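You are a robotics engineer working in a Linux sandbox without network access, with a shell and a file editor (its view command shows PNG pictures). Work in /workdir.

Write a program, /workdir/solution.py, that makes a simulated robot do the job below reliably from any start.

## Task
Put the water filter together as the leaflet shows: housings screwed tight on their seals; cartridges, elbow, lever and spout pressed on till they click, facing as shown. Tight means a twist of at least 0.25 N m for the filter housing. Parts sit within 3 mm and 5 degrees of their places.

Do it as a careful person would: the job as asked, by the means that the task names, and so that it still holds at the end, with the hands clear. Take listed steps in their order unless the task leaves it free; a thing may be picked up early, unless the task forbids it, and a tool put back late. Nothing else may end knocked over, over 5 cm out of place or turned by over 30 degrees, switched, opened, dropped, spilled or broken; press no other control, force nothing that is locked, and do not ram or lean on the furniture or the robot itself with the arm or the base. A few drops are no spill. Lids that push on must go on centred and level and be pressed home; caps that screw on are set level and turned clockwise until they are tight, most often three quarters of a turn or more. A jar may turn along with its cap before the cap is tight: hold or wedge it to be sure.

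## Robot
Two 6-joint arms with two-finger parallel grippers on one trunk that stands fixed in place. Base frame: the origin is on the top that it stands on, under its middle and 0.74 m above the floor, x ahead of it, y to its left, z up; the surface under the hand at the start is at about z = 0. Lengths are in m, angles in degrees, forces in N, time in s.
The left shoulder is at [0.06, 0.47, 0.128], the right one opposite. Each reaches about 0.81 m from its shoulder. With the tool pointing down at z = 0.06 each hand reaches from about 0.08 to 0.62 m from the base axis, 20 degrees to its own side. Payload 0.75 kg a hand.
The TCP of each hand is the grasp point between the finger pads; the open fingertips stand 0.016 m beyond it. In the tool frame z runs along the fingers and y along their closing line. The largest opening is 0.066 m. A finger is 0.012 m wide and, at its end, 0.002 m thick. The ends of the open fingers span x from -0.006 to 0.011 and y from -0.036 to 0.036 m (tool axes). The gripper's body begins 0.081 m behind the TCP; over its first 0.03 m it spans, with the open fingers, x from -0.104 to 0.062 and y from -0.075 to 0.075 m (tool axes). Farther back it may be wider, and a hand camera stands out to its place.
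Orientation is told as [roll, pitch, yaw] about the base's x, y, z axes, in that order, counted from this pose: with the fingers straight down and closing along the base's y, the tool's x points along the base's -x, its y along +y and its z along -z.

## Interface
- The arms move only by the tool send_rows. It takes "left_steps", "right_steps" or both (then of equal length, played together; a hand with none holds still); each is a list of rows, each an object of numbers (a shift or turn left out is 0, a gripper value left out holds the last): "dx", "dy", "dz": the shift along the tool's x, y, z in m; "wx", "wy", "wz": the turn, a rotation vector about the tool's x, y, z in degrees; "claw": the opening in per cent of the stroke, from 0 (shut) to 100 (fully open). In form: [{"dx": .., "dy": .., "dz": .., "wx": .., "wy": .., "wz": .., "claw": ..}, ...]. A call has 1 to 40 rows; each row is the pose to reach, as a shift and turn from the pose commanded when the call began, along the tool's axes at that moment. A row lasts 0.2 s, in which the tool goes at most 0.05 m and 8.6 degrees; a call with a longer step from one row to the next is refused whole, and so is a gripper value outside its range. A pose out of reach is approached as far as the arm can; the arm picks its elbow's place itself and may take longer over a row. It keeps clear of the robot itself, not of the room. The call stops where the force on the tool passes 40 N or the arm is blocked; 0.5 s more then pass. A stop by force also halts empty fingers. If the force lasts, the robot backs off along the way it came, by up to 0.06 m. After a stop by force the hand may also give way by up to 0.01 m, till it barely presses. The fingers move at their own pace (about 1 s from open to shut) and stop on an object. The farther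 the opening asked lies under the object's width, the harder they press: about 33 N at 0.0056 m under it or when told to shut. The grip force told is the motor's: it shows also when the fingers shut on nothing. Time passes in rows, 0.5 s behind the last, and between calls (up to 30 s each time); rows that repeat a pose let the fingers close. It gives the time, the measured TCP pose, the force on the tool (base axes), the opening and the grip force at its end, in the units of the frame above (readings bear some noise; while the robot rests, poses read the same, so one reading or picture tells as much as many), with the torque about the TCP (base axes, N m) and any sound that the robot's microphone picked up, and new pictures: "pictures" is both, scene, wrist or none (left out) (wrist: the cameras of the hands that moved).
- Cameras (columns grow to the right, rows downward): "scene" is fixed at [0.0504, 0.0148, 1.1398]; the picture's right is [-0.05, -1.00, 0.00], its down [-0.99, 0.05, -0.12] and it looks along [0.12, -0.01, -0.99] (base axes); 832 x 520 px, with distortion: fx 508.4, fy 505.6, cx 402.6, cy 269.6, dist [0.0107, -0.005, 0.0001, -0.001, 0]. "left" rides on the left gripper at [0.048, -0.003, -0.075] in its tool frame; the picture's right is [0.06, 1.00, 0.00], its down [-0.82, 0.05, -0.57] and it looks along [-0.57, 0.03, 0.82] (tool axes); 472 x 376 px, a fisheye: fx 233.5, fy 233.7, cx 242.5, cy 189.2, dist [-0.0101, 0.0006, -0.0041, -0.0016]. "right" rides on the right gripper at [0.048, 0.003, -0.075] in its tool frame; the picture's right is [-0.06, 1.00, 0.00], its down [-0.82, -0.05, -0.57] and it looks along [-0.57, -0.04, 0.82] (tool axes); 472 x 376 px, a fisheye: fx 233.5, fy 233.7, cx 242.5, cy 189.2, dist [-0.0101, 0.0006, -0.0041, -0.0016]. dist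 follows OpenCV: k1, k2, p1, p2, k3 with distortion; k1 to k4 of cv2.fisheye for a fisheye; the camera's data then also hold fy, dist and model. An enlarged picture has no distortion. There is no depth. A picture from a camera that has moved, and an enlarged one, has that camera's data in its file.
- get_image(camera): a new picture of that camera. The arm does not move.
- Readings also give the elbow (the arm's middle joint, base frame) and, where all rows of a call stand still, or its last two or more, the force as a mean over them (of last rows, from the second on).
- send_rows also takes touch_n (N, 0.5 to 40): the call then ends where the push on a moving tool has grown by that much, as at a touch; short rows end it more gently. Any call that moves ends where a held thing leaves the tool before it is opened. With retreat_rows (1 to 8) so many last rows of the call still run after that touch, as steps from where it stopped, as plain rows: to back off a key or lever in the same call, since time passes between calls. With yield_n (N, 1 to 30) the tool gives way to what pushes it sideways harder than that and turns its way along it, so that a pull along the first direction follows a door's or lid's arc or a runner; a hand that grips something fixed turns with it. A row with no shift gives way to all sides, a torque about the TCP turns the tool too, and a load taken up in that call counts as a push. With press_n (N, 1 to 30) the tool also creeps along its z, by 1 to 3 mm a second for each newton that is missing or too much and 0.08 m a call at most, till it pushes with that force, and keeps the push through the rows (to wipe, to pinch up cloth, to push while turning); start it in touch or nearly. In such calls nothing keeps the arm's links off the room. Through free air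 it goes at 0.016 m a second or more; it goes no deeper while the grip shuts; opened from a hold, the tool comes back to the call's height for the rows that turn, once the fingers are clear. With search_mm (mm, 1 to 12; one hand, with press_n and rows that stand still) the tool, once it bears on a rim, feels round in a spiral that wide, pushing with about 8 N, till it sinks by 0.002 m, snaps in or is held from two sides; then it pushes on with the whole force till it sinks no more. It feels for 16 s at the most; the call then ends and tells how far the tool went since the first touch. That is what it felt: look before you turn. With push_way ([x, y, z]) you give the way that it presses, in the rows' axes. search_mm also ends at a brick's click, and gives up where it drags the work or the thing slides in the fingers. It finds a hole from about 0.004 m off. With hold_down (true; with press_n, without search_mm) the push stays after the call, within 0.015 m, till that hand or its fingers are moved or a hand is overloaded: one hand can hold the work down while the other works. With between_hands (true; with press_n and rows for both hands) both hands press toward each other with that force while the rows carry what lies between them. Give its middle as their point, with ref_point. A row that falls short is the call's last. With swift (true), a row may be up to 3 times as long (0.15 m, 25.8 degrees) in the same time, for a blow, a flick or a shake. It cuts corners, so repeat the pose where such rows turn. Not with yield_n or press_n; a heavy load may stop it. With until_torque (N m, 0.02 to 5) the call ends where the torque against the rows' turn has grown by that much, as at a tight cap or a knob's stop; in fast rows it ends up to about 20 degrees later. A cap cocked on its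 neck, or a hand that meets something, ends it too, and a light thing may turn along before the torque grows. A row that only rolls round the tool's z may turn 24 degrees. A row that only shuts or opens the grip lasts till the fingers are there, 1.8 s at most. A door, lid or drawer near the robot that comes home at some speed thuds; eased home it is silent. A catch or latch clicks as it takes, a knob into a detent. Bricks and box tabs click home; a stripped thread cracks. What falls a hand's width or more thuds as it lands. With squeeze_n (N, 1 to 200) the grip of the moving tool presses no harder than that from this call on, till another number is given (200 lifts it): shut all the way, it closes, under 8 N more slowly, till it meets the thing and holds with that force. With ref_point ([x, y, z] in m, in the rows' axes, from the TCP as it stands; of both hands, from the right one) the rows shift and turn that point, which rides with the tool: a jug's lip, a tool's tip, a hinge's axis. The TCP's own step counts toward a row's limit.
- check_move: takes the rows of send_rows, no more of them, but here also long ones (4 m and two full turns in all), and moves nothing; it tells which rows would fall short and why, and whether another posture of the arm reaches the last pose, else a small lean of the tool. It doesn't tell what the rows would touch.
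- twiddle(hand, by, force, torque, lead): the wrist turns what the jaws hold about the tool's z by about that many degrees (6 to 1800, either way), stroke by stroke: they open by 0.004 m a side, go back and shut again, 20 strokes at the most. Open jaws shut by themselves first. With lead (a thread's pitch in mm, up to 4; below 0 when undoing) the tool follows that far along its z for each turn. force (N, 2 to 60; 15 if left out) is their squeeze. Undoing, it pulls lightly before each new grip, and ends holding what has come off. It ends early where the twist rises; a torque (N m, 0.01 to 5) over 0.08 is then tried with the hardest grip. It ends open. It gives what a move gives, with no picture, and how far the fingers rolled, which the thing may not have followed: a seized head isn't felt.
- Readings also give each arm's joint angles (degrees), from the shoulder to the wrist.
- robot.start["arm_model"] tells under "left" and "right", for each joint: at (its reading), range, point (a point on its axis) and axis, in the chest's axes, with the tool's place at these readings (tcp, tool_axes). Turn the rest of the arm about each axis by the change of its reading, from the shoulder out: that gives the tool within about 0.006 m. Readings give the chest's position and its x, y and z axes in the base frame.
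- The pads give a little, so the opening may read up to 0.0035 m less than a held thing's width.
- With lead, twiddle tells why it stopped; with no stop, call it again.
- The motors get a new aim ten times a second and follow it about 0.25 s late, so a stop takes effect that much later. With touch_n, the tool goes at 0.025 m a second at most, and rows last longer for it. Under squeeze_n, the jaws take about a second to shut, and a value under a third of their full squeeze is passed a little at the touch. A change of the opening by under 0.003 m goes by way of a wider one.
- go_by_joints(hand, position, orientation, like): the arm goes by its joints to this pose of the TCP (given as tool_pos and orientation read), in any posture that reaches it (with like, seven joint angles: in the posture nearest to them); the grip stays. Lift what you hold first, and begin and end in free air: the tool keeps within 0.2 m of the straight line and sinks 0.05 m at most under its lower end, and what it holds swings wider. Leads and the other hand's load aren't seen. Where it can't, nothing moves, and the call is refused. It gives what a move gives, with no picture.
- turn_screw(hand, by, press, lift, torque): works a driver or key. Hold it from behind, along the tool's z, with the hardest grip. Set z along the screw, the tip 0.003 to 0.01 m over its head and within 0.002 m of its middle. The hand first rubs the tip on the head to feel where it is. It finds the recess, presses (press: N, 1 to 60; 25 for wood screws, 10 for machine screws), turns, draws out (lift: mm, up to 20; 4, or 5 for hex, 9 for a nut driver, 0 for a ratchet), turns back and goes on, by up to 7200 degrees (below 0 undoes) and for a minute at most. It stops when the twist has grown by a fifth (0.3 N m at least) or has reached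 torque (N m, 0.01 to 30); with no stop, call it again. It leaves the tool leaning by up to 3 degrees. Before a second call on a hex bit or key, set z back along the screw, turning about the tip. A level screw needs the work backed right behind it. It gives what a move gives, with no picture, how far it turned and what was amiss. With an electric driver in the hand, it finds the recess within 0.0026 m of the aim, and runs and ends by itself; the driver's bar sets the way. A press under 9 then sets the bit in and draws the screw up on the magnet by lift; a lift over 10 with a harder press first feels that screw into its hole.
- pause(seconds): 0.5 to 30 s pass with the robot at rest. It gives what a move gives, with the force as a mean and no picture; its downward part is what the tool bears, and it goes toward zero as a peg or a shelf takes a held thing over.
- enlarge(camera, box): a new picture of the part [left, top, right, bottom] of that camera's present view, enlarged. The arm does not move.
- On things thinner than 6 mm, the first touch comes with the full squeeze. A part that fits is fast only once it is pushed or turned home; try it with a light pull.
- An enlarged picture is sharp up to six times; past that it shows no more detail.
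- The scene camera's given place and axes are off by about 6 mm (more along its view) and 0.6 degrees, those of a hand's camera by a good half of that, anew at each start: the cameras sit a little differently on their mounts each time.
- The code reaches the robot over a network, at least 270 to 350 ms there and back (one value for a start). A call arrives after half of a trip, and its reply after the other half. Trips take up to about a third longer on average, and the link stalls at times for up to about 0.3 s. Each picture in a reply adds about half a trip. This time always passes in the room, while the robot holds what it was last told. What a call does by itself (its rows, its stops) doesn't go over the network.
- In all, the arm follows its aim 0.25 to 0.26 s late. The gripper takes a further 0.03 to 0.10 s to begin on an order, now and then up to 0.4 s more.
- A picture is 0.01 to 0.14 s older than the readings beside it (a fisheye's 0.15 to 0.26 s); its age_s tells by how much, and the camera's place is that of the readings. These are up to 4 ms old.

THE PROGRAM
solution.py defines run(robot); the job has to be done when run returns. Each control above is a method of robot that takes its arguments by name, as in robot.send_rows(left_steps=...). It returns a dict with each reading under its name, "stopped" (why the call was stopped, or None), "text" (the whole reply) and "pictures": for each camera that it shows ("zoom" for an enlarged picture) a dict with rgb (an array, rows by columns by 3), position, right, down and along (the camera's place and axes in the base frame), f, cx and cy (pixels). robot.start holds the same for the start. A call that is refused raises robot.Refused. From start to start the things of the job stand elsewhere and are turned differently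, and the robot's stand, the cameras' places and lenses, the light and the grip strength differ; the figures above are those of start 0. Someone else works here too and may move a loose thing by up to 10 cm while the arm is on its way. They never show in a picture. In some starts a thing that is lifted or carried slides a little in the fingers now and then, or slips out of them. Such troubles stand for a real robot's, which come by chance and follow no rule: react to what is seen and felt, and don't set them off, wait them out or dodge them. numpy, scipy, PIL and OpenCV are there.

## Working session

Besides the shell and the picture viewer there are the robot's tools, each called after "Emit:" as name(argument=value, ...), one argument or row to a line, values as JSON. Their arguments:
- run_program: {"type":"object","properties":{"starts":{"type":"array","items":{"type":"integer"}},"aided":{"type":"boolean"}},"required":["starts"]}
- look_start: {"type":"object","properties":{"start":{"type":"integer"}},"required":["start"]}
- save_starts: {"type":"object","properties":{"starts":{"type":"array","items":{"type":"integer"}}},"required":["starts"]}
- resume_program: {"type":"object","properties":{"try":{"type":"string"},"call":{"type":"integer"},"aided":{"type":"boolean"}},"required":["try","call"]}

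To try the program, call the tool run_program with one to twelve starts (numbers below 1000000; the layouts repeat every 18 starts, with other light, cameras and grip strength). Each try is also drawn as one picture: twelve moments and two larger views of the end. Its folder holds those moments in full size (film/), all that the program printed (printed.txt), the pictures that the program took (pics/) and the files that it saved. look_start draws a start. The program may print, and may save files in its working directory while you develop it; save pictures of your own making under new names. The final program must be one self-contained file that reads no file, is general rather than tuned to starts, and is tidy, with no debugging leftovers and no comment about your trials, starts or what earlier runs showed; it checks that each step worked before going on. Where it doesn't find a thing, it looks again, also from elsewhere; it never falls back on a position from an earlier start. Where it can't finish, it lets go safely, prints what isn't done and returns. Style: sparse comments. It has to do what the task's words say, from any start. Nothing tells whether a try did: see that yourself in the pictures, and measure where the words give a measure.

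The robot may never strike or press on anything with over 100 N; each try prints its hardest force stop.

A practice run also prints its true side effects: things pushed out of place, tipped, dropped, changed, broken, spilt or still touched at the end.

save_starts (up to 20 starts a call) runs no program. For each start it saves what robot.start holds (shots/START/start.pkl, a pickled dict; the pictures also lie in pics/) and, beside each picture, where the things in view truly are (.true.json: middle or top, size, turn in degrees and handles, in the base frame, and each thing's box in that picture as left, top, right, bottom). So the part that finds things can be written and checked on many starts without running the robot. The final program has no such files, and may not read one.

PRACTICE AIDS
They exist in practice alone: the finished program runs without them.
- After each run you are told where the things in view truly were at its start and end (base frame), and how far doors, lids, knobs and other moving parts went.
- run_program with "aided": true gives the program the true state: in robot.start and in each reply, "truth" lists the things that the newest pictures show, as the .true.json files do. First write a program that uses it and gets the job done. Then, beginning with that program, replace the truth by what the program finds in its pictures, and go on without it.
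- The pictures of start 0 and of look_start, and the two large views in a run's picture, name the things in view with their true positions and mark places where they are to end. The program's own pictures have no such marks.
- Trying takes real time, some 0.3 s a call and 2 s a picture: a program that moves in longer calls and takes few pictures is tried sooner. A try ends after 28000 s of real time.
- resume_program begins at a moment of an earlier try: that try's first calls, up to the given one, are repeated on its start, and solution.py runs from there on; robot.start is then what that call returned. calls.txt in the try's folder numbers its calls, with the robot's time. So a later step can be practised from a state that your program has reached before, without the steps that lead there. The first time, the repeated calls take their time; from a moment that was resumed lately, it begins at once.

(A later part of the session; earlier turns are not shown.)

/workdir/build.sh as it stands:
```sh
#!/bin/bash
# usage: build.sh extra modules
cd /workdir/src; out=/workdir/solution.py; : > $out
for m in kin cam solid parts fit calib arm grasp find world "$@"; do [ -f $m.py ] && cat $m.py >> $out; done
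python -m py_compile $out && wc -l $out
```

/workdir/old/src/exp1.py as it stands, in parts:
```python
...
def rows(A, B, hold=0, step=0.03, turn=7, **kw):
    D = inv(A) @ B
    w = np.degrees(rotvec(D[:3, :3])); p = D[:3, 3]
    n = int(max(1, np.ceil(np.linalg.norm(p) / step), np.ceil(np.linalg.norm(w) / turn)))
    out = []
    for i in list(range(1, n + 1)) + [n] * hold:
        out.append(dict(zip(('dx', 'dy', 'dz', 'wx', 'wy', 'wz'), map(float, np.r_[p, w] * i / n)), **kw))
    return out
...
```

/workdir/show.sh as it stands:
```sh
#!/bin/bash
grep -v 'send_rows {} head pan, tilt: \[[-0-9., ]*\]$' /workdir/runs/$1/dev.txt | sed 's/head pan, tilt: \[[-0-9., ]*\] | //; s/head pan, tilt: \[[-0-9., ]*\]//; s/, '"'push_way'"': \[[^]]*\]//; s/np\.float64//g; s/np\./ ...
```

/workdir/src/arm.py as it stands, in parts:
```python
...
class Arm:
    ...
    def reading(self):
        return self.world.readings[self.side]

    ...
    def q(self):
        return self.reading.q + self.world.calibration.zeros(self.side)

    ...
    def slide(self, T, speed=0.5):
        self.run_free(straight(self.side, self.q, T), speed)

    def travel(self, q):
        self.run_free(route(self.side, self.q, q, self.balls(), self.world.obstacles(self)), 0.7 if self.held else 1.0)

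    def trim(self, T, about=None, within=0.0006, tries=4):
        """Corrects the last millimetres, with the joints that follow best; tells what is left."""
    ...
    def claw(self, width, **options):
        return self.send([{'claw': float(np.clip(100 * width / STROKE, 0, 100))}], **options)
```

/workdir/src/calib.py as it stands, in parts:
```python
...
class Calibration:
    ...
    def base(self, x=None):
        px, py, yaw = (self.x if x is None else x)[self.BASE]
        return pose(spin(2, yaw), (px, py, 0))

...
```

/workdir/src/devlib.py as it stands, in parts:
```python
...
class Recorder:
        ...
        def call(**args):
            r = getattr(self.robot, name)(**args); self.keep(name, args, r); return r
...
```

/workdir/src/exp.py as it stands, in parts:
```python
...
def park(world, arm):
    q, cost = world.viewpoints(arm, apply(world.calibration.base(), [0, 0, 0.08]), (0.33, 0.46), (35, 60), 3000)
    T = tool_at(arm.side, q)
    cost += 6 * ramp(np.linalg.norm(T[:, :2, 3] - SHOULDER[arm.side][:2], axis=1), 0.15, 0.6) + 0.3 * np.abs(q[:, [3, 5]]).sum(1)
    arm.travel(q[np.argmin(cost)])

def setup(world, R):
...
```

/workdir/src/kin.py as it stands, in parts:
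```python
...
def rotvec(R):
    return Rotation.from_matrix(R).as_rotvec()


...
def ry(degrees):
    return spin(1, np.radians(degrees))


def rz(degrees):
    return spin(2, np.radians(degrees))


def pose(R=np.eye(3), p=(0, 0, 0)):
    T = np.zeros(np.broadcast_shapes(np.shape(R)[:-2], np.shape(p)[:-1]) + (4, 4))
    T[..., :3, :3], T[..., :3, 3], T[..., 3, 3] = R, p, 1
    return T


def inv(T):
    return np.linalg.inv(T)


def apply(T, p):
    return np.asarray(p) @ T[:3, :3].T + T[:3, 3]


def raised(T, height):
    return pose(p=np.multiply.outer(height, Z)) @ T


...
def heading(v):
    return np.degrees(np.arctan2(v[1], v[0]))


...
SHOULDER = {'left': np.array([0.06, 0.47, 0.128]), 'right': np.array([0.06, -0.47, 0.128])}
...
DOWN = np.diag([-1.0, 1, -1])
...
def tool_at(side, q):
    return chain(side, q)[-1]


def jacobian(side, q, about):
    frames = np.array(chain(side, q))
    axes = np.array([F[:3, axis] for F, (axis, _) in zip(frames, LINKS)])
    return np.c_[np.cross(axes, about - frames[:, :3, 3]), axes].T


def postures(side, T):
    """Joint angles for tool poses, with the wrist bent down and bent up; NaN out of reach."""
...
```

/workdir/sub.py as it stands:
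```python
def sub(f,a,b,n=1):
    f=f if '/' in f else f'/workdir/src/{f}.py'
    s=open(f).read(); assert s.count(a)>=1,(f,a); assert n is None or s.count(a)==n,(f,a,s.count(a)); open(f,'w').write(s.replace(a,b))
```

```bash
cd /workdir && cat src/devlib.py src/exp.py src/exp1.py src/exp2.py src/fake.py dev.py t1.py t8.py mont.py
```

```text
import pickle, time, os, sys
KIND = {'water filter foot': 'base', 'filter seal': 'seal', 'inlet elbow': 'elbow', 'flow lever': 'lever', 'sediment cartridge': 'sediment', 'carbon cartridge': 'carbon', 'filter housing': 'housing', 'filter spout': 'spout', 'grey cartridge tray': 'seal tray', 'grey housing tray': 'spout tray', 'filter leaflet': 'leaflet'}
def overlay(view, items, scale=1, crop=None, col=(0, 255, 0), others=()):
    im = cv2.resize(view.rgb, None, fx=scale, fy=scale, interpolation=cv2.INTER_CUBIC)
    allp = [np.zeros((0, 2))]
    for k, (model, T) in enumerate(items):
        p, uv, n, a, b = contour(view, model, T, [it for j, it in enumerate(items) if j != k] + view.blockers + list(others), 4)
        allp.append(uv)
        for u in uv:
            cv2.circle(im, tuple(np.round(((u + 0.5) * scale - 0.5) * 8).astype(int)), 5, col, -1, cv2.LINE_AA, 3)
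    if crop is not None:
        uv = np.vstack(allp)
        if len(uv):
            lo = np.maximum(0, (uv.min(0) - crop) * scale).astype(int); hi = ((uv.max(0) + crop) * scale).astype(int)
            im = im[lo[1]:hi[1], lo[0]:hi[0]]
    return im
def true_pose(t, flip=0):
    kind = KIND[t['name']]; c = np.array(t['centre'])
    if kind in ('base', 'seal tray', 'spout tray', 'leaflet'): return pose(rz(t['yaw'] + (0 if kind == 'base' else 0)), [c[0], c[1], 0])
    R = rz(t['yaw'])
    if t['tilt'] > 30: R = R @ rx(-t['tilt'] if flip else t['tilt'])
    return pose(R, c - R @ MODELS[kind].middle)
def mm(v): return np.round(np.asarray(v) * 1000, 1).tolist()
def dg(v): return np.round(np.degrees(v), 1).tolist()
def pg(g): return '%s %s' % (mm(g[:3]), dg(g[3:]))
class Recorder:
    def __init__(self, robot):
        self.robot, self.start, self.Refused, self.n, self.truth = robot, robot.start, robot.Refused, 0, {}
        self.f = open('log.pkl', 'wb'); self.log = open('dev.txt', 'w'); self.keep('start', {}, robot.start)
    def say(self, *a):
        print('[%d %.0fs]' % (self.n - 1, self.t), *a, file=self.log, flush=True)
    def keep(self, name, args, r):
        d = {k: v for k, v in r.items() if k not in ('pictures', 'arm_model')}; d['pics'] = {}
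        self.t = r.get('t', getattr(self, 't', 0))
        for c, p in (r.get('pictures') or {}).items():
            n = 'p%04d_%s.png' % (self.n, c); cv2.imwrite(n, p['rgb'][..., ::-1], [cv2.IMWRITE_PNG_COMPRESSION, 1])
            d['pics'][c] = dict({k: v for k, v in p.items() if k != 'rgb'}, file=n)
        if r.get('pictures') and r.get('truth'): self.seen = r['truth']
        d.update(call=name, args=args, cpu=time.process_time()); pickle.dump(d, self.f); self.f.flush(); self.n += 1; self.last = r
        if name in ('send_rows', 'twiddle', 'go_by_joints'):
            extra = [l for l in r['text'].split('\n') if not l.startswith(('t:', 'left_', 'right_', 'chest', 'left joints', 'right joints', 'truth', 'picture', 'head pan')) and l.strip()]
            if extra: self.say(name, {k: v for k, v in args.items() if 'steps' not in k}, ' | '.join(extra)[:420])
    def __getattr__(self, name):
        def call(**args):
            r = getattr(self.robot, name)(**args); self.keep(name, args, r); return r
        return call


def seeds(world, R):
    for t in R.seen:
        kind = KIND[t['name']]; T = true_pose(t)
        same = [th for th in world.things if th.kind == kind and (kind not in ('seal', 'housing') or np.linalg.norm(th.middle - t['centre']) < 0.05)]
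        if not same:
            world.things.append(Thing(kind, T))
            if kind == 'base': world.calibration.put_base(T); world.calibration.P[30:, 30:] = np.diag([0.01, 0.01, 0.02]) ** 2
            if kind == 'leaflet': world.enclose(0.72, T[1, 3] + 0.665)

def truth_of(R, thing):
    ts = [t for t in R.seen if KIND[t['name']] == thing.kind]
    if not ts: return 'not seen'
    t = min(ts, key=lambda t: np.linalg.norm(thing.middle - t['centre']))
    return 'est-true %s yaw %.1f/%.0f tilt %.1f/%d' % (mm(thing.middle - t['centre']), heading(thing.T[:, 0]), t['yaw'], angle_between(thing.T[:3, 2], Z), t['tilt'])

def park(world, arm):
    q, cost = world.viewpoints(arm, apply(world.calibration.base(), [0, 0, 0.08]), (0.33, 0.46), (35, 60), 3000)
    T = tool_at(arm.side, q)
    cost += 6 * ramp(np.linalg.norm(T[:, :2, 3] - SHOULDER[arm.side][:2], axis=1), 0.15, 0.6) + 0.3 * np.abs(q[:, [3, 5]]).sum(1)
    arm.travel(q[np.argmin(cost)])

def setup(world, R):
    R.seen = R.start['truth']; seeds(world, R)
    cal = world.calibration
    for arm in world.arms.values(): park(world, arm)
    world.look(None); seeds(world, R)
    for arm in world.arms.values():
        been = []
        for k in range(4):
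            if k:
                q, cost = world.viewpoints(arm, apply(cal.base(), [0, 0, 0.03]), (0.17, 0.26), (0, 40))
                cost += 2 * ramp(np.linalg.norm(q[:, None] - np.array(been), axis=2).min(1), 2, 0) + 0.3 * np.linalg.norm(q - arm.q, axis=1)
                arm.travel(q[np.argmin(cost)])
            been.append(arm.q)
            v = world.look(arm.side); seeds(world, R)
            ff = world.sight_fingers(v) if k in (1, 2) else None
            f = world.sight_base([v], reaches=(40, 20, 10, 5, 3) if k < 2 else (20, 10, 5, 3))
            R.say('cal', arm.side, f.good, round(f.score, 2), f.count, ff and (ff.good, round(ff.score, 2)), dg(cal.zeros(arm.side)), mm(cal.x[cal.MOUNTS[arm.side]][:3]))
        park(world, arm)
    R.say('base', truth_of(R, next(t for t in world.things if t.kind == 'base')))

SEATS = {'seal0': pose(p=(-0.05, 0.03, 0.032)), 'seal1': pose(p=(0.05, 0.03, 0.032)), 'elbow': pose(p=(-0.072, -0.047, 0.034)), 'lever': pose(p=(0.072, -0.047, 0.038)),
         'sediment': pose(p=(-0.05, 0.03, 0.048)), 'carbon': pose(p=(0.05, 0.03, 0.048)), 'housing0': pose(p=(-0.05, 0.03, 0.038)), 'housing1': pose(p=(0.05, 0.03, 0.038)), 'spout': pose(p=(0, -0.047, 0.034))}
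ENTRY = {'seal': 0.016, 'elbow': 0.014, 'lever': 0.012, 'sediment': 0.012, 'carbon': 0.012, 'housing': 0.11, 'spout': 0.014}

def plan(world, thing, goal, sides=('left', 'right')):
    grasps, best = GRASPS[thing.kind], (np.inf,)
    for side in sides:
        scene = world.obstacles(world.arms[side], thing)
        c0, q0 = grasp_costs(side, thing.T, grasps, 0.04, scene)
        c1, q1 = grasp_costs(side, raised(goal, 0.005 * (thing.kind == 'seal')), grasps, ENTRY[thing.kind] + 0.02, scene)
        c = c0[:, :, None] + c1[:, None] + grasps.cost[:, None, None] + 0.1 * np.linalg.norm(q0[:, :, None, 0] - q1[:, None, :, 0], axis=-1)
        k, i, j = np.unravel_index(np.argmin(np.nan_to_num(c, nan=np.inf, posinf=np.inf)), c.shape)
        if c[k, i, j] < best[0]: best = (c[k, i, j], side, k, i, j, q0[k, i], q1[k, j])
    return best

def refit(world, R, arm, thing):
    v = world.look(arm.side); z = world.zoom(v, apply(thing.T, thing.model.corners), 25)
    starts = [thing.T] + ([true_pose(t, 1) for t in R.seen if t['name'] == 'inlet elbow'] if thing.kind == 'elbow' else [])
    fits = [Fit([z], thing.model, T, spread([0.01, 0.01, 0.0015], [2, 2, 8]), world.scenery(thing), reaches=(30, 15, 8, 4)) for T in starts]
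    f = max(fits, key=lambda f: f.score); thing.T = f.T
    R.say('refit', thing.kind, round(f.score, 2), f.count, truth_of(R, thing))
    cv2.imwrite('o%04d_refit.png' % R.n, overlay(z, [(thing.model, thing.T)], others=world.scenery(thing))[..., ::-1])

def in_hand(world, R, arm, point):
    thing = arm.held
    own = world.look(arm.side); b0 = world.sight_base([own])
    far = world.look(world.other(arm).side)
    world.scenery()
    z = world.zoom(far, np.vstack([apply(thing.T, thing.model.corners), apply(world.calibration.base(), MODELS['base'].corners)]), 5)
    b1 = world.sight_base([z]); own.T = world.calibration.camera(own); others = world.scenery(thing)
    doubt = spread([0.003, 0.0012, 0.003], [2, 5, 5], arm.T[:3, :3]); old = thing.T
    for name, vs in (('own', [own]), ('far', [z]), ('both', [own, z])):
        f = Fit(vs, thing.model, old, doubt, others, reaches=(16, 8, 4, 3), pivot=point); thing.T = f.T
        R.say('  in hand', name, round(f.score, 2), f.count, pg(gap(f.T, old, old[:3, 3])), truth_of(R, thing))
    R.say('  base fits', b0.good, round(b0.score, 2), b0.count, b1.good, round(b1.score, 2), b1.count)
    arm.grip = inv(arm.T) @ f.T
    items = [(thing.model, thing.T), (MODELS['base'], world.calibration.base())]
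    cv2.imwrite('o%04d_own.png' % R.n, overlay(own, items)[..., ::-1]); cv2.imwrite('o%04d_far.png' % R.n, overlay(z, items)[..., ::-1])

def trim(R, arm, T, about=None):
    e0 = gap(arm.T, T, T[:3, 3] if about is None else about); n = R.n
    arm.trim(T, about)
    R.say('  trim', pg(e0), '->', pg(gap(arm.T, T, T[:3, 3] if about is None else about)), R.n - n)

def bring(world, R, name, hover=0.004):
    kind = name.rstrip('01'); goal = world.calibration.base() @ SEATS[name]; grasps = GRASPS[kind]
    if kind == 'elbow':
        thing = next(t for t in world.things if t.kind == kind); arm = min(world.arms.values(), key=lambda a: np.linalg.norm(SHOULDER[a.side] - thing.middle))
        q, cost = world.viewpoints(arm, thing.middle, (0.1, 0.16), (0, 30)); arm.travel(q[np.argmin(cost)]); refit(world, R, arm, thing); park(world, arm)
        yaw = min(range(0, 360, 30), key=lambda a: plan(world, thing, goal @ pose(rz(a)))[0] + 2 * (a != 0))
        R.say('elbow yaw', yaw); SEATS[name] = SEATS[name] @ pose(rz(yaw)); goal = goal @ pose(rz(yaw))
    (cost, side, k, i, j, q0, q1), thing = min([(plan(world, t, goal), t) for t in world.things if t.kind == kind and t.seat is None], key=lambda p: p[0][0])
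    arm = world.arms[side]; R.say('PLAN', name, side, round(cost, 2), 'lean %.0f %.0f' % tuple(angle_between(tool_at(side, q[0])[:3, 2], -Z) for q in (q0, q1)), dg(q0[0]), dg(q1[0]))
    if getattr(world.other(arm), 'busy', False): park(world, world.other(arm)); world.other(arm).busy = False
    arm.busy = True
    arm.claw(0.066); arm.travel(q0[3]); refit(world, R, arm, thing)
    G = grasps.G[k, i]
    if kind in ROUND: G = min(grasps.G[k], key=lambda G: np.linalg.norm(gap(thing.T @ G, arm.T, thing.middle)[3:]))
    T = thing.T @ G
    arm.claw(grasps.opening); arm.slide(backed(T, 0.035)); trim(R, arm, backed(T, 0.035)); arm.slide(T, 0.3); trim(R, arm, T)
    r = arm.claw(0); R.say('  width', mm(arm.reading.width), r[side + '_grasp_force'], pg(gap(arm.T, T, T[:3, 3])))
    arm.held, arm.grip = thing, inv(arm.T) @ thing.T
    arm.grip[1, 3] -= apply(arm.grip, grasps.point[k])[1]
    arm.slide(raised(arm.T, 0.04), 0.4); arm.travel(q1[1])
    T = arm.T @ arm.grip
    seat = SEATS[name] @ pose(rz(heading((inv(goal) @ T)[:, 0]))) if kind in ROUND else SEATS[name]
    in_hand(world, R, arm, grasps.point[k])
    T = raised(world.calibration.base() @ seat, ENTRY[kind] + 0.012)
    arm.slide(T @ inv(arm.grip), 0.3); trim(R, arm, T @ inv(arm.grip), T[:3, 3])
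    T = raised(world.calibration.base() @ seat, ENTRY[kind] + hover)
    arm.slide(T @ inv(arm.grip), 0.2); trim(R, arm, T @ inv(arm.grip), T[:3, 3])
    arm.target = seat
    return arm

def state(world, R, arm, tag, look=True):
    goal = world.calibration.base() @ arm.target; r = R.last
    force = r.get(arm.side + '_wrist_force'), r.get(arm.side + '_wrist_torque')
    if look: world.look(world.other(arm).side)
    world.scenery()
    T = arm.T @ arm.grip
    R.say('  ' + tag, 'off seat', pg(gap(T, goal, goal[:3, 3])), force, 'w', mm(arm.reading.width), truth_of(R, arm.held) if look and arm.held else '')

def let_go(world, R, arm):
    thing = arm.held; thing.seat, arm.held = arm.target, None
    arm.claw(GRASPS[thing.kind].opening); arm.slide(backed(arm.T, STAND_OFF), 0.4)
    v = world.look(arm.side); world.scenery()
    R.say('  released', truth_of(R, thing), '| base', truth_of(R, next(t for t in world.things if t.kind == 'base')))

def down(arm): return (arm.T[:3, :3].T @ -Z).tolist()

def run(robot):
    R = Recorder(robot); world = World(R)
    try:
        experiment(world, R)
    except Exception:
        import traceback; R.say(traceback.format_exc()); print(traceback.format_exc()[-600:])
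    print('cpu', time.process_time(), 'calls', R.n)

def experiment(world, R):
    setup(world, R)
    for name in ('seal0', 'seal1', 'elbow', 'lever', 'sediment', 'carbon', 'housing0'):
        arm = bring(world, R, name); state(world, R, arm, 'hover')
        goal = world.calibration.base() @ arm.target
        if name.startswith('seal'):
            arm.follow(straight(arm.side, arm.q, raised(goal, 0.004) @ inv(arm.grip)), 0.1, touch_n=8); state(world, R, arm, 'lowered')
        elif name.startswith('housing'):
            T = raised(goal, 0.016) @ inv(arm.grip); arm.slide(T, 0.3); trim(R, arm, T, goal[:3, 3]); state(world, R, arm, 'lowered')
            arm.send([{}] * 10, press_n=5, push_way=down(arm)); state(world, R, arm, 'press 5')
            break
        else:
            for n in (3, 6, 10, 15, 22, 30):
                r = arm.send([{}] * 10, press_n=n, push_way=down(arm)); state(world, R, arm, 'press %d' % n)
                if 'click' in r['text']: break
        let_go(world, R, arm)

def experiment(world, R):
    R.seen = R.start['truth']; seeds(world, R); cal = world.calibration
    for arm in world.arms.values(): park(world, arm)
    v = world.look(None); seeds(world, R); world.zoom(v, apply(cal.base(), MODELS['base'].corners))
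    for arm in world.arms.values():
        been = [arm.q]
        for k in range(30):
            q, cost = world.viewpoints(arm, apply(cal.base(), [0, 0, 0.03]), (0.1, 0.25) if k % 2 else (0.25, 0.48), (0, 65), 800)
            cost += 3 * ramp(np.linalg.norm((q[:, None] - np.array(been)) * [1, 2, 2, .7, 1, .5], axis=2).min(1), 1.5, 0) + 0.2 * np.linalg.norm(q - arm.q, axis=1)
            try: arm.travel(q[np.argmin(cost)])
            except Trouble as e: R.say(e); continue
            been.append(arm.q); R.say('at', arm.side, dg(arm.q - q[np.argmin(cost)]))
            pickle.dump(dict(call='note', side=arm.side, want=q[np.argmin(cost)] - cal.zeros(arm.side), rubbing=arm.rubbing, pics={}), R.f)
            v = world.look(arm.side); seeds(world, R)
            if k % 2 == 0: world.zoom(v, apply(cal.base(), MODELS['base'].corners), 25)
        park(world, arm)
class FakeRobot:
    """kinematic stand-in: no pictures"""
    class Refused(Exception): pass
    def __init__(self, i):
        self.start = shot(i); self.start['truth'] = truth(i)
        self.q = {s: Reading(s, self.start).q for s in SHOULDER}; self.w = {s: 0.066 for s in SHOULDER}; self.t = 0; self.rows = 0
    def reply(self):
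        r = dict(stopped=None, text='', t=self.t)
        for s in SHOULDER:
            T = tool_at(s, self.q[s]); r[s + '_tool_pos'] = T[:3, 3]; r[s + '_orientation'] = Rotation.from_matrix(T[:3, :3] @ DOWN).as_euler('xyz', degrees=True)
            r[s + '_joint angles'] = np.insert(np.degrees(self.q[s]) * ([-1, 1, 1, -1, 1, -1] if s == 'left' else 1), 2, 0); r[s + '_gripper_width'] = self.w[s]; r[s + '_grasp_force'] = 0
        return r
    def send_rows(self, **a):
        for s in SHOULDER:
            rows = a.get(s + '_steps')
            if not rows: continue
            assert 0 < len(rows) <= 40, len(rows)
            T0 = last = tool_at(s, self.q[s]); self.t += 0.85 + 0.2 * len(rows)
            for r in rows:
                T = T0 @ pose(rot(np.radians([r.get(k, 0) for k in ('wx', 'wy', 'wz')])), [r.get(k, 0) for k in ('dx', 'dy', 'dz')])
                g = gap(T, last, last[:3, 3]); assert np.linalg.norm(g[:3]) < 0.05 and np.linalg.norm(g[3:]) < 0.15, g
                q = posture_near(s, T, self.q[s]); last = T
                if not np.isnan(q).any(): self.q[s] = q
                if 'claw' in r: self.w[s] = r['claw'] * 0.00066
        return self.reply()
import json, pickle, glob, sys, os, time
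ALL = 'kin cam solid parts fit calib arm grasp find world job'
for f in os.environ.get('MODS', ALL).split():
    if os.path.exists(f'/workdir/src/{f}.py'): exec(compile(open(f'/workdir/src/{f}.py').read(), f'/workdir/src/{f}.py', 'exec'))
exec(open('/workdir/src/devlib.py').read())
def shot(i): return pickle.load(open(f'/workdir/shots/{i}/start.pkl', 'rb'))
def truth(i):
    th = {}
    for c in ['scene', 'left', 'right']:
        for t in json.load(open(f'/workdir/shots/{i}/pics/000_{c}.true.json'))['things']:
            th[(t['name'], tuple(t['centre']))] = t
    return list(th.values())
def load_log(d):
    out = []
    with open(f'/workdir/runs/{d}/log.pkl', 'rb') as f:
        while True:
            try: out.append(pickle.load(f))
            except Exception: return out
def load_pic(d, p):
    return dict(p, rgb=cv2.imread(f'/workdir/runs/{d}/' + p['file'])[..., ::-1].copy())
def grid(ims, n, size=None):
    if size: ims = [fitto(i, *size) for i in ims]
    H = max(i.shape[0] for i in ims); W = max(i.shape[1] for i in ims)
    ims = [np.pad(i, ((0, H - i.shape[0]), (0, W - i.shape[1]), (0, 0))) for i in ims]
    while len(ims) % n: ims.append(np.zeros_like(ims[0]))
    return np.vstack([np.hstack(ims[k:k + n]) for k in range(0, len(ims), n)])
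def save(im, n='a'): cv2.imwrite(f'/workdir/tmp/{n}.png', np.ascontiguousarray(im[..., ::-1]))
np.set_printoptions(precision=4, suppress=True, linewidth=170)
def fitto(im, w, h):
    s = min(w / im.shape[1], h / im.shape[0])
    return cv2.resize(im, None, fx=s, fy=s, interpolation=cv2.INTER_AREA if s < 1 else cv2.INTER_CUBIC)
import os; os.environ['MODS']='kin cam solid parts fit calib arm grasp world exp fake'
from dev import *
os.chdir('tmp')
for i in range(18):
    t0=time.process_time()
    R=Recorder(FakeRobot(i)); w=World(R); R.seen=R.start['truth']; seeds(w,R)
    try:
        for a in w.arms.values(): park(w,a)
    except Exception as e: print(i,'park',e)
    out=[]
    for name in SEATS:
        kind=name.rstrip('01'); ts=[t for t in w.things if t.kind==kind and t.seat is None]
        if not ts: out.append('missing'); continue
        p,th=min([(plan(w,t,w.calibration.base()@SEATS[name]),t) for t in ts],key=lambda p:p[0][0]); th.seat=SEATS[name]
        out.append('%s:--'%name[:3] if len(p)<2 else '%s:%s%.1f/%d,%d'%(name[:3],p[1][0],p[0],*[round(angle_between(tool_at(p[1],q[0])[:3,2],-Z)) for q in p[5:]]))
    print(i,' '.join(out),'cpu %.1f'%(time.process_time()-t0))
print([np.round(a.T[:3,3],2) for a in w.arms.values()])
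from dev import *
L=load_log(sys.argv[1]); a,b=int(sys.argv[2]),int(sys.argv[3]); C={}; last={s:Reading(s,L[0]) for s in SHOULDER}
L=[l for l in L if l['call']!='note']
for n,l in enumerate(L):
    if l['call']=='send_rows':
        s=[k[:-6] for k in l['args'] if k.endswith('_steps')][0]; row=l['args'][s+'_steps'][-1]; r=Reading(s,l)
        C0=C.get(s,last[s].T); C[s]=C0@pose(rot(np.radians([row.get(k,0) for k in('wx','wy','wz')])),[row.get(k,0) for k in('dx','dy','dz')])
        if l['stopped'] or 'press_n' in l['args']: C[s]=r.T
        qc=posture_near(s,C[s],r.q); q0=posture_near(s,C0,last[s].q)
        if a<=n<=b: print(n,len(l['args'][s+'_steps']),'cmd',np.round(np.degrees(qc-q0),2),'got',np.round(np.degrees(r.q-last[s].q),2),'lag',np.round(np.degrees(qc-r.q),2))
        last[s]=r
import sys,cv2,numpy as np
n=int(sys.argv[1]); s=int(sys.argv[2]); ims=[cv2.imread(f) for f in sys.argv[3:]]
ims=[cv2.resize(i,None,fx=s/max(i.shape[:2]),fy=s/max(i.shape[:2]),interpolation=cv2.INTER_AREA) if max(i.shape[:2])!=s else i for i in ims]
H=max(i.shape[0] for i in ims); W=max(i.shape[1] for i in ims)
ims=[np.pad(i,((0,H-i.shape[0]),(0,W-i.shape[1]),(0,0))) for i in ims]
while len(ims)%n: ims.append(0*ims[0])
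cv2.imwrite('/workdir/tmp/a.png',np.vstack([np.hstack(ims[k:k+n]) for k in range(0,len(ims),n)]))
```

View /workdir/start0/pics/000_scene.png

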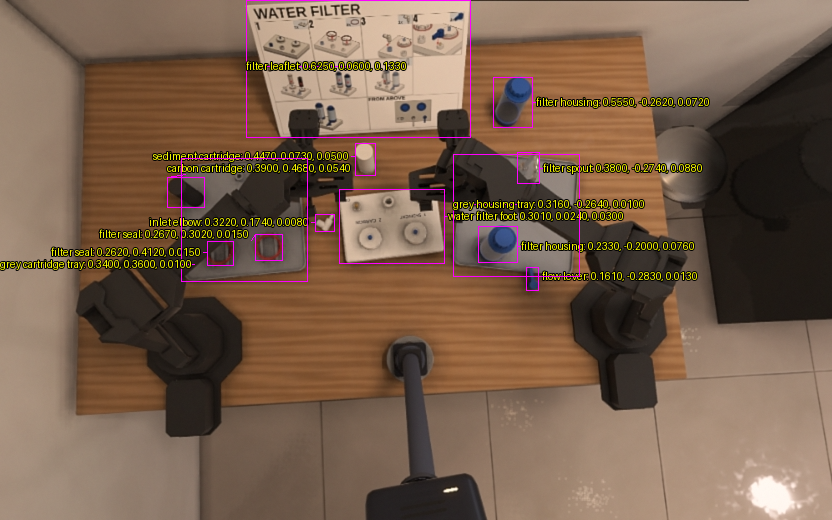

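```bash
cd /workdir && ls runs runs/008_start14 | head -60; ./show.sh 008_start14 | grep -v 'stops so far' | cut -c1-260 | sed -n 1,90p
```

```text
runs:
002_start13
004_start13
004_start14
004_start9
005_start12
005_start17
005_start9
006_start12
006_start17
006_start9
007_start13
007_start14
007_start9
008_start14
008_start17
009_start12
009_start17
009_start5

runs/008_start14:
calls.txt
dev.txt
film
film.png
log.pkl
o0024_refit.png
o0040_far.png
o0040_own.png
o0055_refit.png
o0072_far.png
o0072_own.png
o0086_refit.png
o0091_refit.png
o0108_far.png
o0108_own.png
o0139_refit.png
p0000_left.png
p0000_right.png
p0000_scene.png
p0003_scene.png
p0004_left.png
p0006_left.png
p0008_left.png
p0010_left.png
p0012_right.png
p0014_right.png
p0016_right.png
p0018_right.png
p0022_left.png
p0023_zoom.png
p0037_left.png
p0038_right.png
p0039_zoom.png
p0045_right.png
p0047_right.png
p0050_left.png
p0053_left.png
p0054_zoom.png
p0069_left.png
[4 8s] cal left True 0.81 149 None [0.2,0.1,-0.1,3.7,0.2,-0.1] [0.3,-0.5,-0.0]
[6 12s] cal left True 0.94 291 (True_,(0.95)) [-0.4,0.1,0.5,3.8,-1.1,-0.2] [2.5,1.4,-1.0]
[8 18s] cal left True 0.95 256 (True_,(0.93)) [-0.4,0.1,0.4,3.9,-0.9,-0.1] [2.3,1.0,-1.0]
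[10 22s] cal left True 0.91 238 None [-0.5,0.0,0.5,4.0,-0.7,-0.7] [2.5,1.8,-0.5]
[12 27s] cal right True 0.9 111 None [-0.1,0.3,-0.3,2.1,-0.6,2.1] [-1.4,-0.3,0.0]
[14 31s] cal right True 0.99 231 (True_,(0.9)) [-0.5,0.2,-0.3,2.3,-0.1,1.6] [-1.1,-1.8,-0.9]
[16 35s] cal right True 0.98 234 (True_,(0.87)) [-0.6,0.2,-0.2,2.3,-0.2,1.4] [-1.2,-1.6,-0.7]
[18 41s] cal right True 0.96 255 None [-0.8,0.2,-0.1,2.4,-0.4,1.0] [-1.2,-1.4,-0.9]
[19 48s] base est-true [1.8,2.6,5.3] yaw -74.8/-75 tilt 0.0/0
[19 48s] PLAN seal0 left 0.22 lean 0 0 [-34.9,1.5,130.2,0.0,48.2,-38.9] [-63.9,20.4,97.0,0.0,62.6,-34.1]
[23 53s] refit seal 0.93 456 est-true [1.9,2.4,-1.2] yaw 95.2/94 tilt 0.7/0
[28 61s]   trim [2.1,-1.1,1.2] [-0.3,0.1,-0.1] -> [-0.3,-0.0,-0.2] [-0.2,0.0,0.2] 3
[33 68s]   trim [-0.5,0.4,0.2] [0.1,-0.1,-0.7] -> [-0.5,-0.9,0.3] [0.1,-0.2,0.1] 4
[34 70s]   width 58.0 22.4 [-0.2,-1.1,0.5] [0.1,-0.2,-0.2]
[39 76s]   in hand own 0.97 273 [0.2,-0.6,-0.1] [-1.0,-0.0,-1.7] est-true [2.7,1.9,-0.3] yaw 58.5/47 tilt 1.3/1
[39 76s]   in hand far 0.9 105 [-1.8,0.6,0.7] [0.4,-0.3,-3.0] est-true [0.7,3.0,0.4] yaw 57.2/47 tilt 0.1/1
[39 76s]   in hand both 0.85 376 [0.1,-0.5,0.2] [-1.0,0.1,-1.7] est-true [2.7,1.9,-0.1] yaw 58.6/47 tilt 1.4/1
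[39 76s]   base fits True 0.89 275 True 0.91 339
[42 82s]   trim [-1.3,0.4,0.3] [0.1,0.1,-0.0] -> [-0.2,0.1,0.2] [0.2,0.1,-0.1] 2
[44 85s]   trim [0.2,0.1,-0.7] [-0.3,0.1,0.4] -> [-0.4,0.0,-0.1] [-0.1,0.1,-0.2] 1
[45 85s]   hover off seat [-0.4,0.0,19.9] [-0.1,0.1,-0.2] ([-5.4,10.8,-0.4],[-0.33,-0.06,0.06]) w 57.9 est-true [3.0,1.8,-0.4] yaw 60.0/49 tilt 0.2/1
[47 88s]   lowered off seat [0.6,0.1,3.8] [0.2,-0.4,-0.0] ([1.2,0.0,4.8],[0.31,0.15,-0.03]) w 57.9 est-true [2.9,2.0,-0.4] yaw 60.3/49 tilt 0.5/1
[50 93s]   released est-true [1.3,1.8,-0.3] yaw 60.3/50 tilt 0.0/0 | base est-true [1.6,1.7,5.3] yaw -74.7/-75 tilt 0.0/0
[50 93s] PLAN seal1 left 0.32 lean 0 0 [-13.9,-7.4,140.9,0.0,46.4,-32.9] [-66.0,39.0,65.1,0.0,75.9,-36.3]
[54 98s] refit seal 0.93 459 est-true [1.8,2.4,-1.6] yaw 95.8/94 tilt 0.2/0
[60 107s]   trim [1.6,2.1,-0.6] [0.0,-0.2,0.0] -> [0.9,-0.6,0.7] [-0.1,-0.1,0.3] 4
[65 115s]   trim [-0.5,0.9,0.1] [0.0,0.0,0.2] -> [-0.0,0.9,-1.1] [0.1,-0.2,-0.4] 4
[66 116s]   width 58.0 22.0 [-0.3,1.4,-1.6] [0.1,-0.1,-0.5]
[71 124s]   in hand own 0.96 287 [-0.1,-0.5,-0.2] [-0.0,-0.4,-0.5] est-true [2.3,2.3,0.1] yaw 45.5/45 tilt 0.9/1
[71 124s]   in hand far 0.89 106 [-1.8,0.2,-0.4] [1.4,-0.8,-1.3] est-true [0.5,2.9,-0.1] yaw 44.6/45 tilt 1.3/1
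[71 124s]   in hand both 0.8 392 [-0.0,-0.5,-0.4] [-0.0,-1.1,-1.9] est-true [2.3,2.2,-0.1] yaw 44.1/45 tilt 1.4/1
[71 124s]   base fits True 0.92 274 True 0.94 333
[74 130s]   trim [0.7,0.1,0.1] [0.1,0.2,-0.1] -> [-0.2,0.1,-0.6] [0.2,0.1,0.2] 2
[76 134s]   trim [0.9,0.6,-0.3] [-0.0,0.0,-0.4] -> [0.5,0.1,-0.4] [0.0,-0.0,0.1] 1
[77 134s]   hover off seat [0.5,0.1,19.6] [0.0,-0.0,0.1] ([-6.3,12.8,-0.9],[0.02,-0.07,-0.03]) w 58.0 est-true [2.7,1.2,-0.6] yaw 46.1/47 tilt 0.0/1
[78 136s] send_rows {'touch_n': 8} stopped in row 6 (left hand): the force on the tool changed by as much as was asked; the commanded pose now lies on the row's line,as far along as the tool got
[79 136s]   lowered off seat [-0.7,-0.3,13.8] [-0.1,-0.1,-0.1] ([-1.1,1.5,-2.1],[-0.23,-0.2,0.04]) w 58.0 est-true [2.6,0.8,-0.5] yaw 45.8/46 tilt 0.1/2
[82 141s]   released est-true [1.3,1.2,-8.2] yaw 46.0/47 tilt 0.0/16 | base est-true [1.0,1.4,5.3] yaw -74.6/-75 tilt 0.0/0
[85 146s] refit elbow 0.93 230 est-true [1.8,2.0,-1.2] yaw 165.8/166 tilt 90.3/90
[86 152s] elbow yaw 60
[86 152s] PLAN elbow left 2.28 lean 20 70 [-32.9,40.6,71.4,-21.8,64.0,-99.9] [-52.3,10.1,144.9,63.1,-56.4,-23.6]
[90 158s] refit elbow 0.97 237 est-true [2.3,2.7,-1.3] yaw 165.7/166 tilt 89.8/90
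[95 166s]   trim [-0.5,-0.2,1.8] [-0.2,0.3,-0.3] -> [0.3,-0.4,0.2] [-0.0,-0.0,-0.0] 3
[100 174s]   trim [-0.7,0.4,-0.4] [-0.3,0.1,0.1] -> [1.4,-1.1,1.1] [-0.2,-0.4,0.0] 4
[101 176s]   width 33.1 21.9 [2.7,-1.4,2.9] [-0.3,-0.6,0.1]
[107 188s]   in hand own 0.66 134 [0.4,1.8,-1.1] [1.5,-0.0,0.4] est-true [2.3,2.3,0.2] yaw -13.8/-14 tilt 1.7/2
[107 188s]   in hand far 0.98 79 [-1.2,0.9,-1.4] [1.0,-0.2,-0.4] est-true [0.7,1.7,-0.2] yaw -14.6/-14 tilt 1.4/2
[107 188s]   in hand both 0.64 213 [0.3,0.9,-0.5] [4.8,-2.2,-3.8] est-true [1.5,0.8,0.5] yaw -18.1/-14 tilt 5.6/2
[107 188s]   base fits True 0.62 256 True 0.93 374
[112 197s]   trim [0.0,-0.8,0.5] [0.1,0.1,-0.1] -> [-1.4,1.1,-1.3] [0.1,-0.1,-0.1] 4
[117 204s]   trim [0.7,-0.3,1.1] [-0.4,-0.0,0.1] -> [0.7,0.1,0.1] [0.1,0.1,0.2] 4
[118 204s]   hover off seat [0.7,0.1,18.1] [0.1,0.1,0.2] ([-1.2,0.5,-9.0],[-0.19,0.02,-0.06]) w 33.1 est-true [0.8,0.5,0.1] yaw -14.4/-11 tilt 0.2/4
[120 208s]   press 3 off seat [3.2,-2.9,14.5] [-1.7,-0.7,0.2] ([-4.4,5.9,9.2],[0.31,-0.08,0.02]) w 33.1 est-true [1.0,1.2,0.3] yaw -14.4/-11 tilt 1.9/5
[122 211s]   press 6 off seat [3.9,-4.1,14.7] [-2.3,-0.9,0.1] ([-4.3,4.2,11.4],[0.15,-0.06,0.08]) w 33.1 est-true [1.6,1.2,0.4] yaw -14.5/-11 tilt 2.5/6
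[124 215s]   press 10 off seat [4.5,-5.8,14.6] [-3.2,-1.1,0.1] ([-4.8,6.5,16.8],[0.22,-0.11,0.02]) w 33.1 est-true [1.2,0.8,0.3] yaw -14.4/-11 tilt 3.4/7
[126 218s]   press 15 off seat [4.7,-8.9,14.3] [-4.5,-1.6,0.2] ([-6.3,6.2,24.6],[0.23,-0.11,0.04]) w 33.1 est-true [1.2,0.2,-0.2] yaw -14.3/-11 tilt 4.8/4
[127 221s] send_rows {'press_n': 22} stopped in row 10 (left hand): the held thing left the tool; the commanded pose is now the measured one
[128 221s]   press 22 off seat [4.8,-9.3,-8.4] [-4.6,-0.7,0.5] ([0.6,-0.8,-3.9],[-0.39,0.04,0.0]) w 0.0 est-true [54.6,177.8,38.3] yaw -14.0/103 tilt 4.6/90
[130 224s]   press 30 off seat [6.4,-14.0,-7.3] [-8.7,-1.4,0.2] ([1.5,-1.4,-4.1],[-0.29,0.0,-0.12]) w 0.0 est-true [55.9,174.6,38.9] yaw -14.1/103 tilt 8.8/90
[133 229s]   released est-true [50.1,185.5,47.0] yaw -14.6/103 tilt 0.0/90 | base est-true [1.2,1.3,5.3] yaw -74.6/-75 tilt 0.0/0
[133 229s] PLAN lever right 0.29 lean 12 12 [43.9,-9.8,145.6,17.0,45.2,-101.2] [72.2,15.8,103.0,-3.2,49.5,13.6]
[138 241s] refit lever 0.47 221 est-true [-5.3,5.5,-7.4] yaw -4.5/-2 tilt 17.6/0
[144 252s]   trim [1.4,0.8,1.4] [0.1,-0.3,-0.1] -> [-0.7,-0.6,-0.4] [-0.0,0.2,-0.1] 4
[147 256s] Traceback (most recent call last):
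  File "solution.py",line 1091,in run
    experiment(world,R)
    ~~~~~~~~~~^^^^^^^^^^
  File "solution.py",line 1099,in experiment
    arm = bring(world,R,name); state(world,R,arm,'hover')
  File "solution.py",line 1057,in bring
    arm.claw(grasps.opening); arm.slide(backed(T,0.035)); trim(R,arm,backed(T,0.035)); arm.slide(T,0.3); trim(R,arm,T)
                                                                                                              ~~~~^^^^^^^^^^^
  File "solution.py",line 1039,in trim
    arm.trim(T,about)
    ~~~~~~~~^^^^^^^^^^
  File "solution.py",line 759,in trim
    self.run_free([self.q - linalg.solve(J.T @ J + diag(stiff ** 2),J.T @ miss)],0.5)
    ~~~~~~~~~~~~~^^^^^^^^^^^^^^^^^^^^^^^^^^^^^^^^^^^^^^^^^^^^^^^^^^^^^^^^^^^^^^^^^^^^^^^^^^^^
  File "solution.py",line 738,in run_free
    raise Trouble('the %s arm was stopped: %s' % (self.side,stopped))
<run_path>.Trouble: the right arm was stopped: stopped in row 2 (right hand): the force on the tool passed its limit at 44 N (the readings are from after the stop); the commanded pose is now the measured one
```

```bash
cd /workdir && python - <<'E'
from sub import sub
sub('devlib', "'picture', 'head pan'))", "'picture', 'head pan', 'stops so far'))")
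E
grep -m3 'stops so far' runs/009_start5/dev.txt | cut -c1-300
cat > src/exp3.py <<'E'

def rawq(world, R, arm, dq, hold=0, tag='', n=1):
    T0 = tool_at(arm.side, arm.aim); rows = []
    for k in range(1, n + 1):
        D = inv(T0) @ tool_at(arm.side, arm.aim + dq * k / n)
        rows.append(dict(zip(('dx', 'dy', 'dz', 'wx', 'wy', 'wz'), np.r_[D[:3, 3], np.degrees(rotvec(D[:3, :3]))].tolist())))
    arm.aim = arm.aim + dq
    r = world.call('send_rows', **{arm.side + '_steps': rows + rows[-1:] * hold})
    pickle.dump(dict(call='note', tag=tag, side=arm.side, aim=arm.aim, q=arm.reading.q, W=np.r_[r[arm.side + '_wrist_force'], r[arm.side + '_wrist_torque']], t=r['t'], stopped=r['stopped'], pics={}), R.f)
    return r

def experiment(world, R):
    setup(world, R); cal = world.calibration
    for arm in world.arms.values():
        for name, p, lean in (('near', SHOULDER[arm.side] * [1, 0.7, 0] + [0.25, 0, 0.22], 0), ('far', apply(cal.base(), [0, 0, 0.2]), 25)):
            az = heading(p - SHOULDER[arm.side])
            T = pose(rz(az) @ ry(-lean) @ DOWN, p); arm.travel(postures(arm.side, T)[0])
            arm.aim = arm.reading.q.copy()
            step = np.radians([0.06, 0.25, 0.1, 0.06, 0.06, 0.06])
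            rawq(world, R, arm, 15 * step, 4, name, 3)
            for s in (-1, 1):
                for k in range(13): rawq(world, R, arm, s * step, 3, name)
            for s in (-1, 1):
                rawq(world, R, arm, s * np.radians([3, 4, 3, 3, 3, 3]), 0, name + ' creep', 3)
                for k in range(3): rawq(world, R, arm, 0 * step, 0, name + ' creep')
        # hold the neck and load the joints
        neck = min((apply(cal.base(), [x, 0.03, 0.052]) for x in (-0.05, 0.05)), key=lambda p: np.linalg.norm(p - SHOULDER[arm.side]))
        T = pose(rz(heading(neck - SHOULDER[arm.side])) @ ry(-10) @ DOWN, neck)
        arm.travel(postures(arm.side, raised(T, 0.05))[0]); arm.slide(T, 0.3); arm.trim(T); arm.claw(0)
        arm.aim = arm.reading.q.copy(); J = jacobian(arm.side, arm.q, neck); K = np.array([43, 265, 227, 10.4, 37, 10.4])
        zero = arm.aim.copy()
        for W in [(0, 0, -5, 0, 0, 0), (0, 0, -10, 0, 0, 0), (0, 0, -15, 0, 0, 0), (4, 0, -15, 0, 0, 0), (-4, 0, -15, 0, 0, 0), (0, 4, -15, 0, 0, 0), (0, -4, -15, 0, 0, 0),
                  (0, 0, -15, 0, 0, 0.25), (0, 0, -15, 0, 0, -0.25), (0, 0, -15, 0, 0, 0.5), (0, 0, -15, 0, 0, -0.5), (0, 0, -10, 0, 0, 0), (0, 0, 0, 0, 0, 0),
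                  (0, 0, 0, 0, 0, -0.2), (0, 0, 0, 0, 0, -0.4), (0, 0, 0, 0, 0, -0.6), (0, 0, 0, 0, 0, -0.9), (0, 0, 0, 0, 0, 0)]:
            if rawq(world, R, arm, zero + J.T @ W / K - arm.aim, 5, 'load', 4)['stopped']: break
        arm.claw(0.066); arm.slide(raised(arm.T, 0.06)); park(world, arm)
E
./build.sh devlib exp exp3
```

```text
1138 /workdir/solution.py
```

Emit:
run_program(
  starts=[5,12,17],
  aided=true,
)

```text
start 5: the program ran to its end; ended at 417 s after 219 calls; force stops 0; side effects: none; picture: runs/010_start5/film.png
truly, at the start (base frame, m): water filter foot middle [0.24, 0.062, 0.03], turned -91.0 degrees; filter seal middle [0.22, 0.38, 0.015], turned 90.0 degrees; filter seal middle [0.22, 0.27, 0.015], turned 90.0 degrees; inlet elbow middle [0.377, 0.036, 0.008], turned 48.0 degrees; flow lever middle [0.231, -0.117, 0.012], turned 146.0 degrees; sediment cartridge middle [0.365, 0.384, 0.054], turned -39.0 degrees; carbon cartridge middle [0.366, 0.523, 0.05], turned 116.0 degrees; filter housing middle [0.394, -0.055, 0.072], turned -130.0 degrees; filter housing middle [0.359, -0.409, 0.076], turned 138.0 degrees; filter spout middle [0.333, -0.308, 0.088], turned -90.0 degrees; filter leaflet middle [0.575, 0.01, 0.133], turned -90.0 degrees; grey cartridge tray middle [0.295, 0.325, 0.01], turned -90.0 degrees; grey housing tray middle [0.268, -0.308, 0.01], turned -90.0 degrees
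truly, at the end (base frame, m): water filter foot middle [0.24, 0.062, 0.03], turned -91.0 degrees; filter seal middle [0.22, 0.38, 0.015], turned 90.0 degrees; filter seal middle [0.22, 0.27, 0.015], turned 90.0 degrees; inlet elbow middle [0.377, 0.036, 0.008], turned 48.0 degrees; flow lever middle [0.231, -0.117, 0.012], turned 146.0 degrees; sediment cartridge middle [0.365, 0.384, 0.054], turned -39.0 degrees; carbon cartridge middle [0.366, 0.523, 0.05], turned 116.0 degrees; filter housing middle [0.394, -0.055, 0.072], turned -130.0 degrees; filter housing middle [0.359, -0.409, 0.076], turned 138.0 degrees; filter spout middle [0.333, -0.308, 0.088], turned -90.0 degrees; grey housing tray middle [0.268, -0.308, 0.01], turned -90.0 degrees; grey cartridge tray middle [0.295, 0.325, 0.01], turned -90.0 degrees
cpu 3.538267443 calls 220

start 12: the program ran to its end; ended at 430 s after 219 calls; force stops 0; side effects: none; picture: runs/010_start12/film.png
truly, at the start (base frame, m): water filter foot middle [0.283, -0.063, 0.03], turned -96.0 degrees; filter seal middle [0.243, 0.302, 0.015], turned 93.0 degrees; filter seal middle [0.249, 0.192, 0.015], turned 93.0 degrees; inlet elbow middle [0.63, 0.236, 0.008], turned -80.0 degrees; flow lever middle [0.311, -0.326, 0.016], turned 108.0 degrees; sediment cartridge middle [0.394, 0.323, 0.054], turned -136.0 degrees; carbon cartridge middle [0.539, 0.161, 0.05], turned 94.0 degrees; filter housing middle [0.467, -0.08, 0.072], turned 13.0 degrees; filter housing middle [0.435, -0.213, 0.072], turned -168.0 degrees; filter spout middle [0.41, -0.405, 0.088], turned -90.0 degrees; grey cartridge tray middle [0.321, 0.251, 0.01], turned -87.0 degrees; filter leaflet middle [0.617,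 -0.143, 0.133], turned -91.0 degrees; grey housing tray middle [0.345, -0.405, 0.01], turned -90.0 degrees
truly, at the end (base frame, m): water filter foot middle [0.283, -0.062, 0.03], turned -96.0 degrees; filter seal middle [0.243, 0.302, 0.015], turned 93.0 degrees; filter seal middle [0.249, 0.192, 0.015], turned 93.0 degrees; inlet elbow middle [0.63, 0.236, 0.008], turned -80.0 degrees; flow lever middle [0.311, -0.326, 0.016], turned 108.0 degrees; sediment cartridge middle [0.394, 0.323, 0.054], turned -136.0 degrees; carbon cartridge middle [0.539, 0.161, 0.05], turned 94.0 degrees; filter housing middle [0.467, -0.08, 0.072], turned 13.0 degrees; filter housing middle [0.435, -0.213, 0.072], turned -168.0 degrees; filter spout middle [0.41, -0.405, 0.088], turned -90.0 degrees; grey cartridge tray middle [0.321, 0.251, 0.01], turned -87.0 degrees; grey housing tray middle [0.345, -0.405, 0.01], turned -90.0 degrees
cpu 3.941487215 calls 220

start 17: the program ran to its end; ended at 402 s after 219 calls; force stops 0; side effects: none; picture: runs/010_start17/film.png
truly, at the start (base frame, m): water filter foot middle [0.199, -0.02, 0.03], turned -64.0 degrees; filter seal middle [0.22, 0.33, 0.015], turned 90.0 degrees; filter seal middle [0.22, 0.22, 0.015], turned 90.0 degrees; inlet elbow middle [0.148, 0.291, 0.012], turned -75.0 degrees; flow lever middle [0.403, -0.147, 0.012], turned -180.0 degrees; sediment cartridge middle [0.344, 0.448, 0.05], turned -140.0 degrees; carbon cartridge middle [0.418, -0.076, 0.05], turned -8.0 degrees; filter housing middle [0.405, 0.027, 0.072], turned 157.0 degrees; filter housing middle [0.231, -0.267, 0.076], turned -153.0 degrees; filter spout middle [0.35, -0.393, 0.088], turned -105.0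 degrees; filter leaflet middle [0.565, -0.031, 0.133], turned -90.0 degrees; grey housing tray middle [0.288, -0.376, 0.01], turned -105.0 degrees; grey cartridge tray middle [0.295, 0.275, 0.01], turned -90.0 degrees
truly, at the end (base frame, m): water filter foot middle [0.198, -0.021, 0.03], turned -65.0 degrees; filter seal middle [0.22, 0.33, 0.015], turned 90.0 degrees; filter seal middle [0.22, 0.22, 0.015], turned 90.0 degrees; inlet elbow middle [0.148, 0.291, 0.012], turned -75.0 degrees; flow lever middle [0.403, -0.147, 0.012], turned -180.0 degrees; sediment cartridge middle [0.344, 0.448, 0.05], turned -140.0 degrees; carbon cartridge middle [0.418, -0.076, 0.05], turned -8.0 degrees; filter housing middle [0.405, 0.027, 0.072], turned 157.0 degrees; filter housing middle [0.231, -0.267, 0.076], turned -153.0 degrees; filter spout middle [0.35, -0.393, 0.088], turned -105.0 degrees; grey cartridge tray middle [0.295, 0.275, 0.01], turned -90.0 degrees; grey housing tray middle [0.288, -0.376, 0.01], turned -105.0 degrees
cpu 3.50331914 calls 220
```

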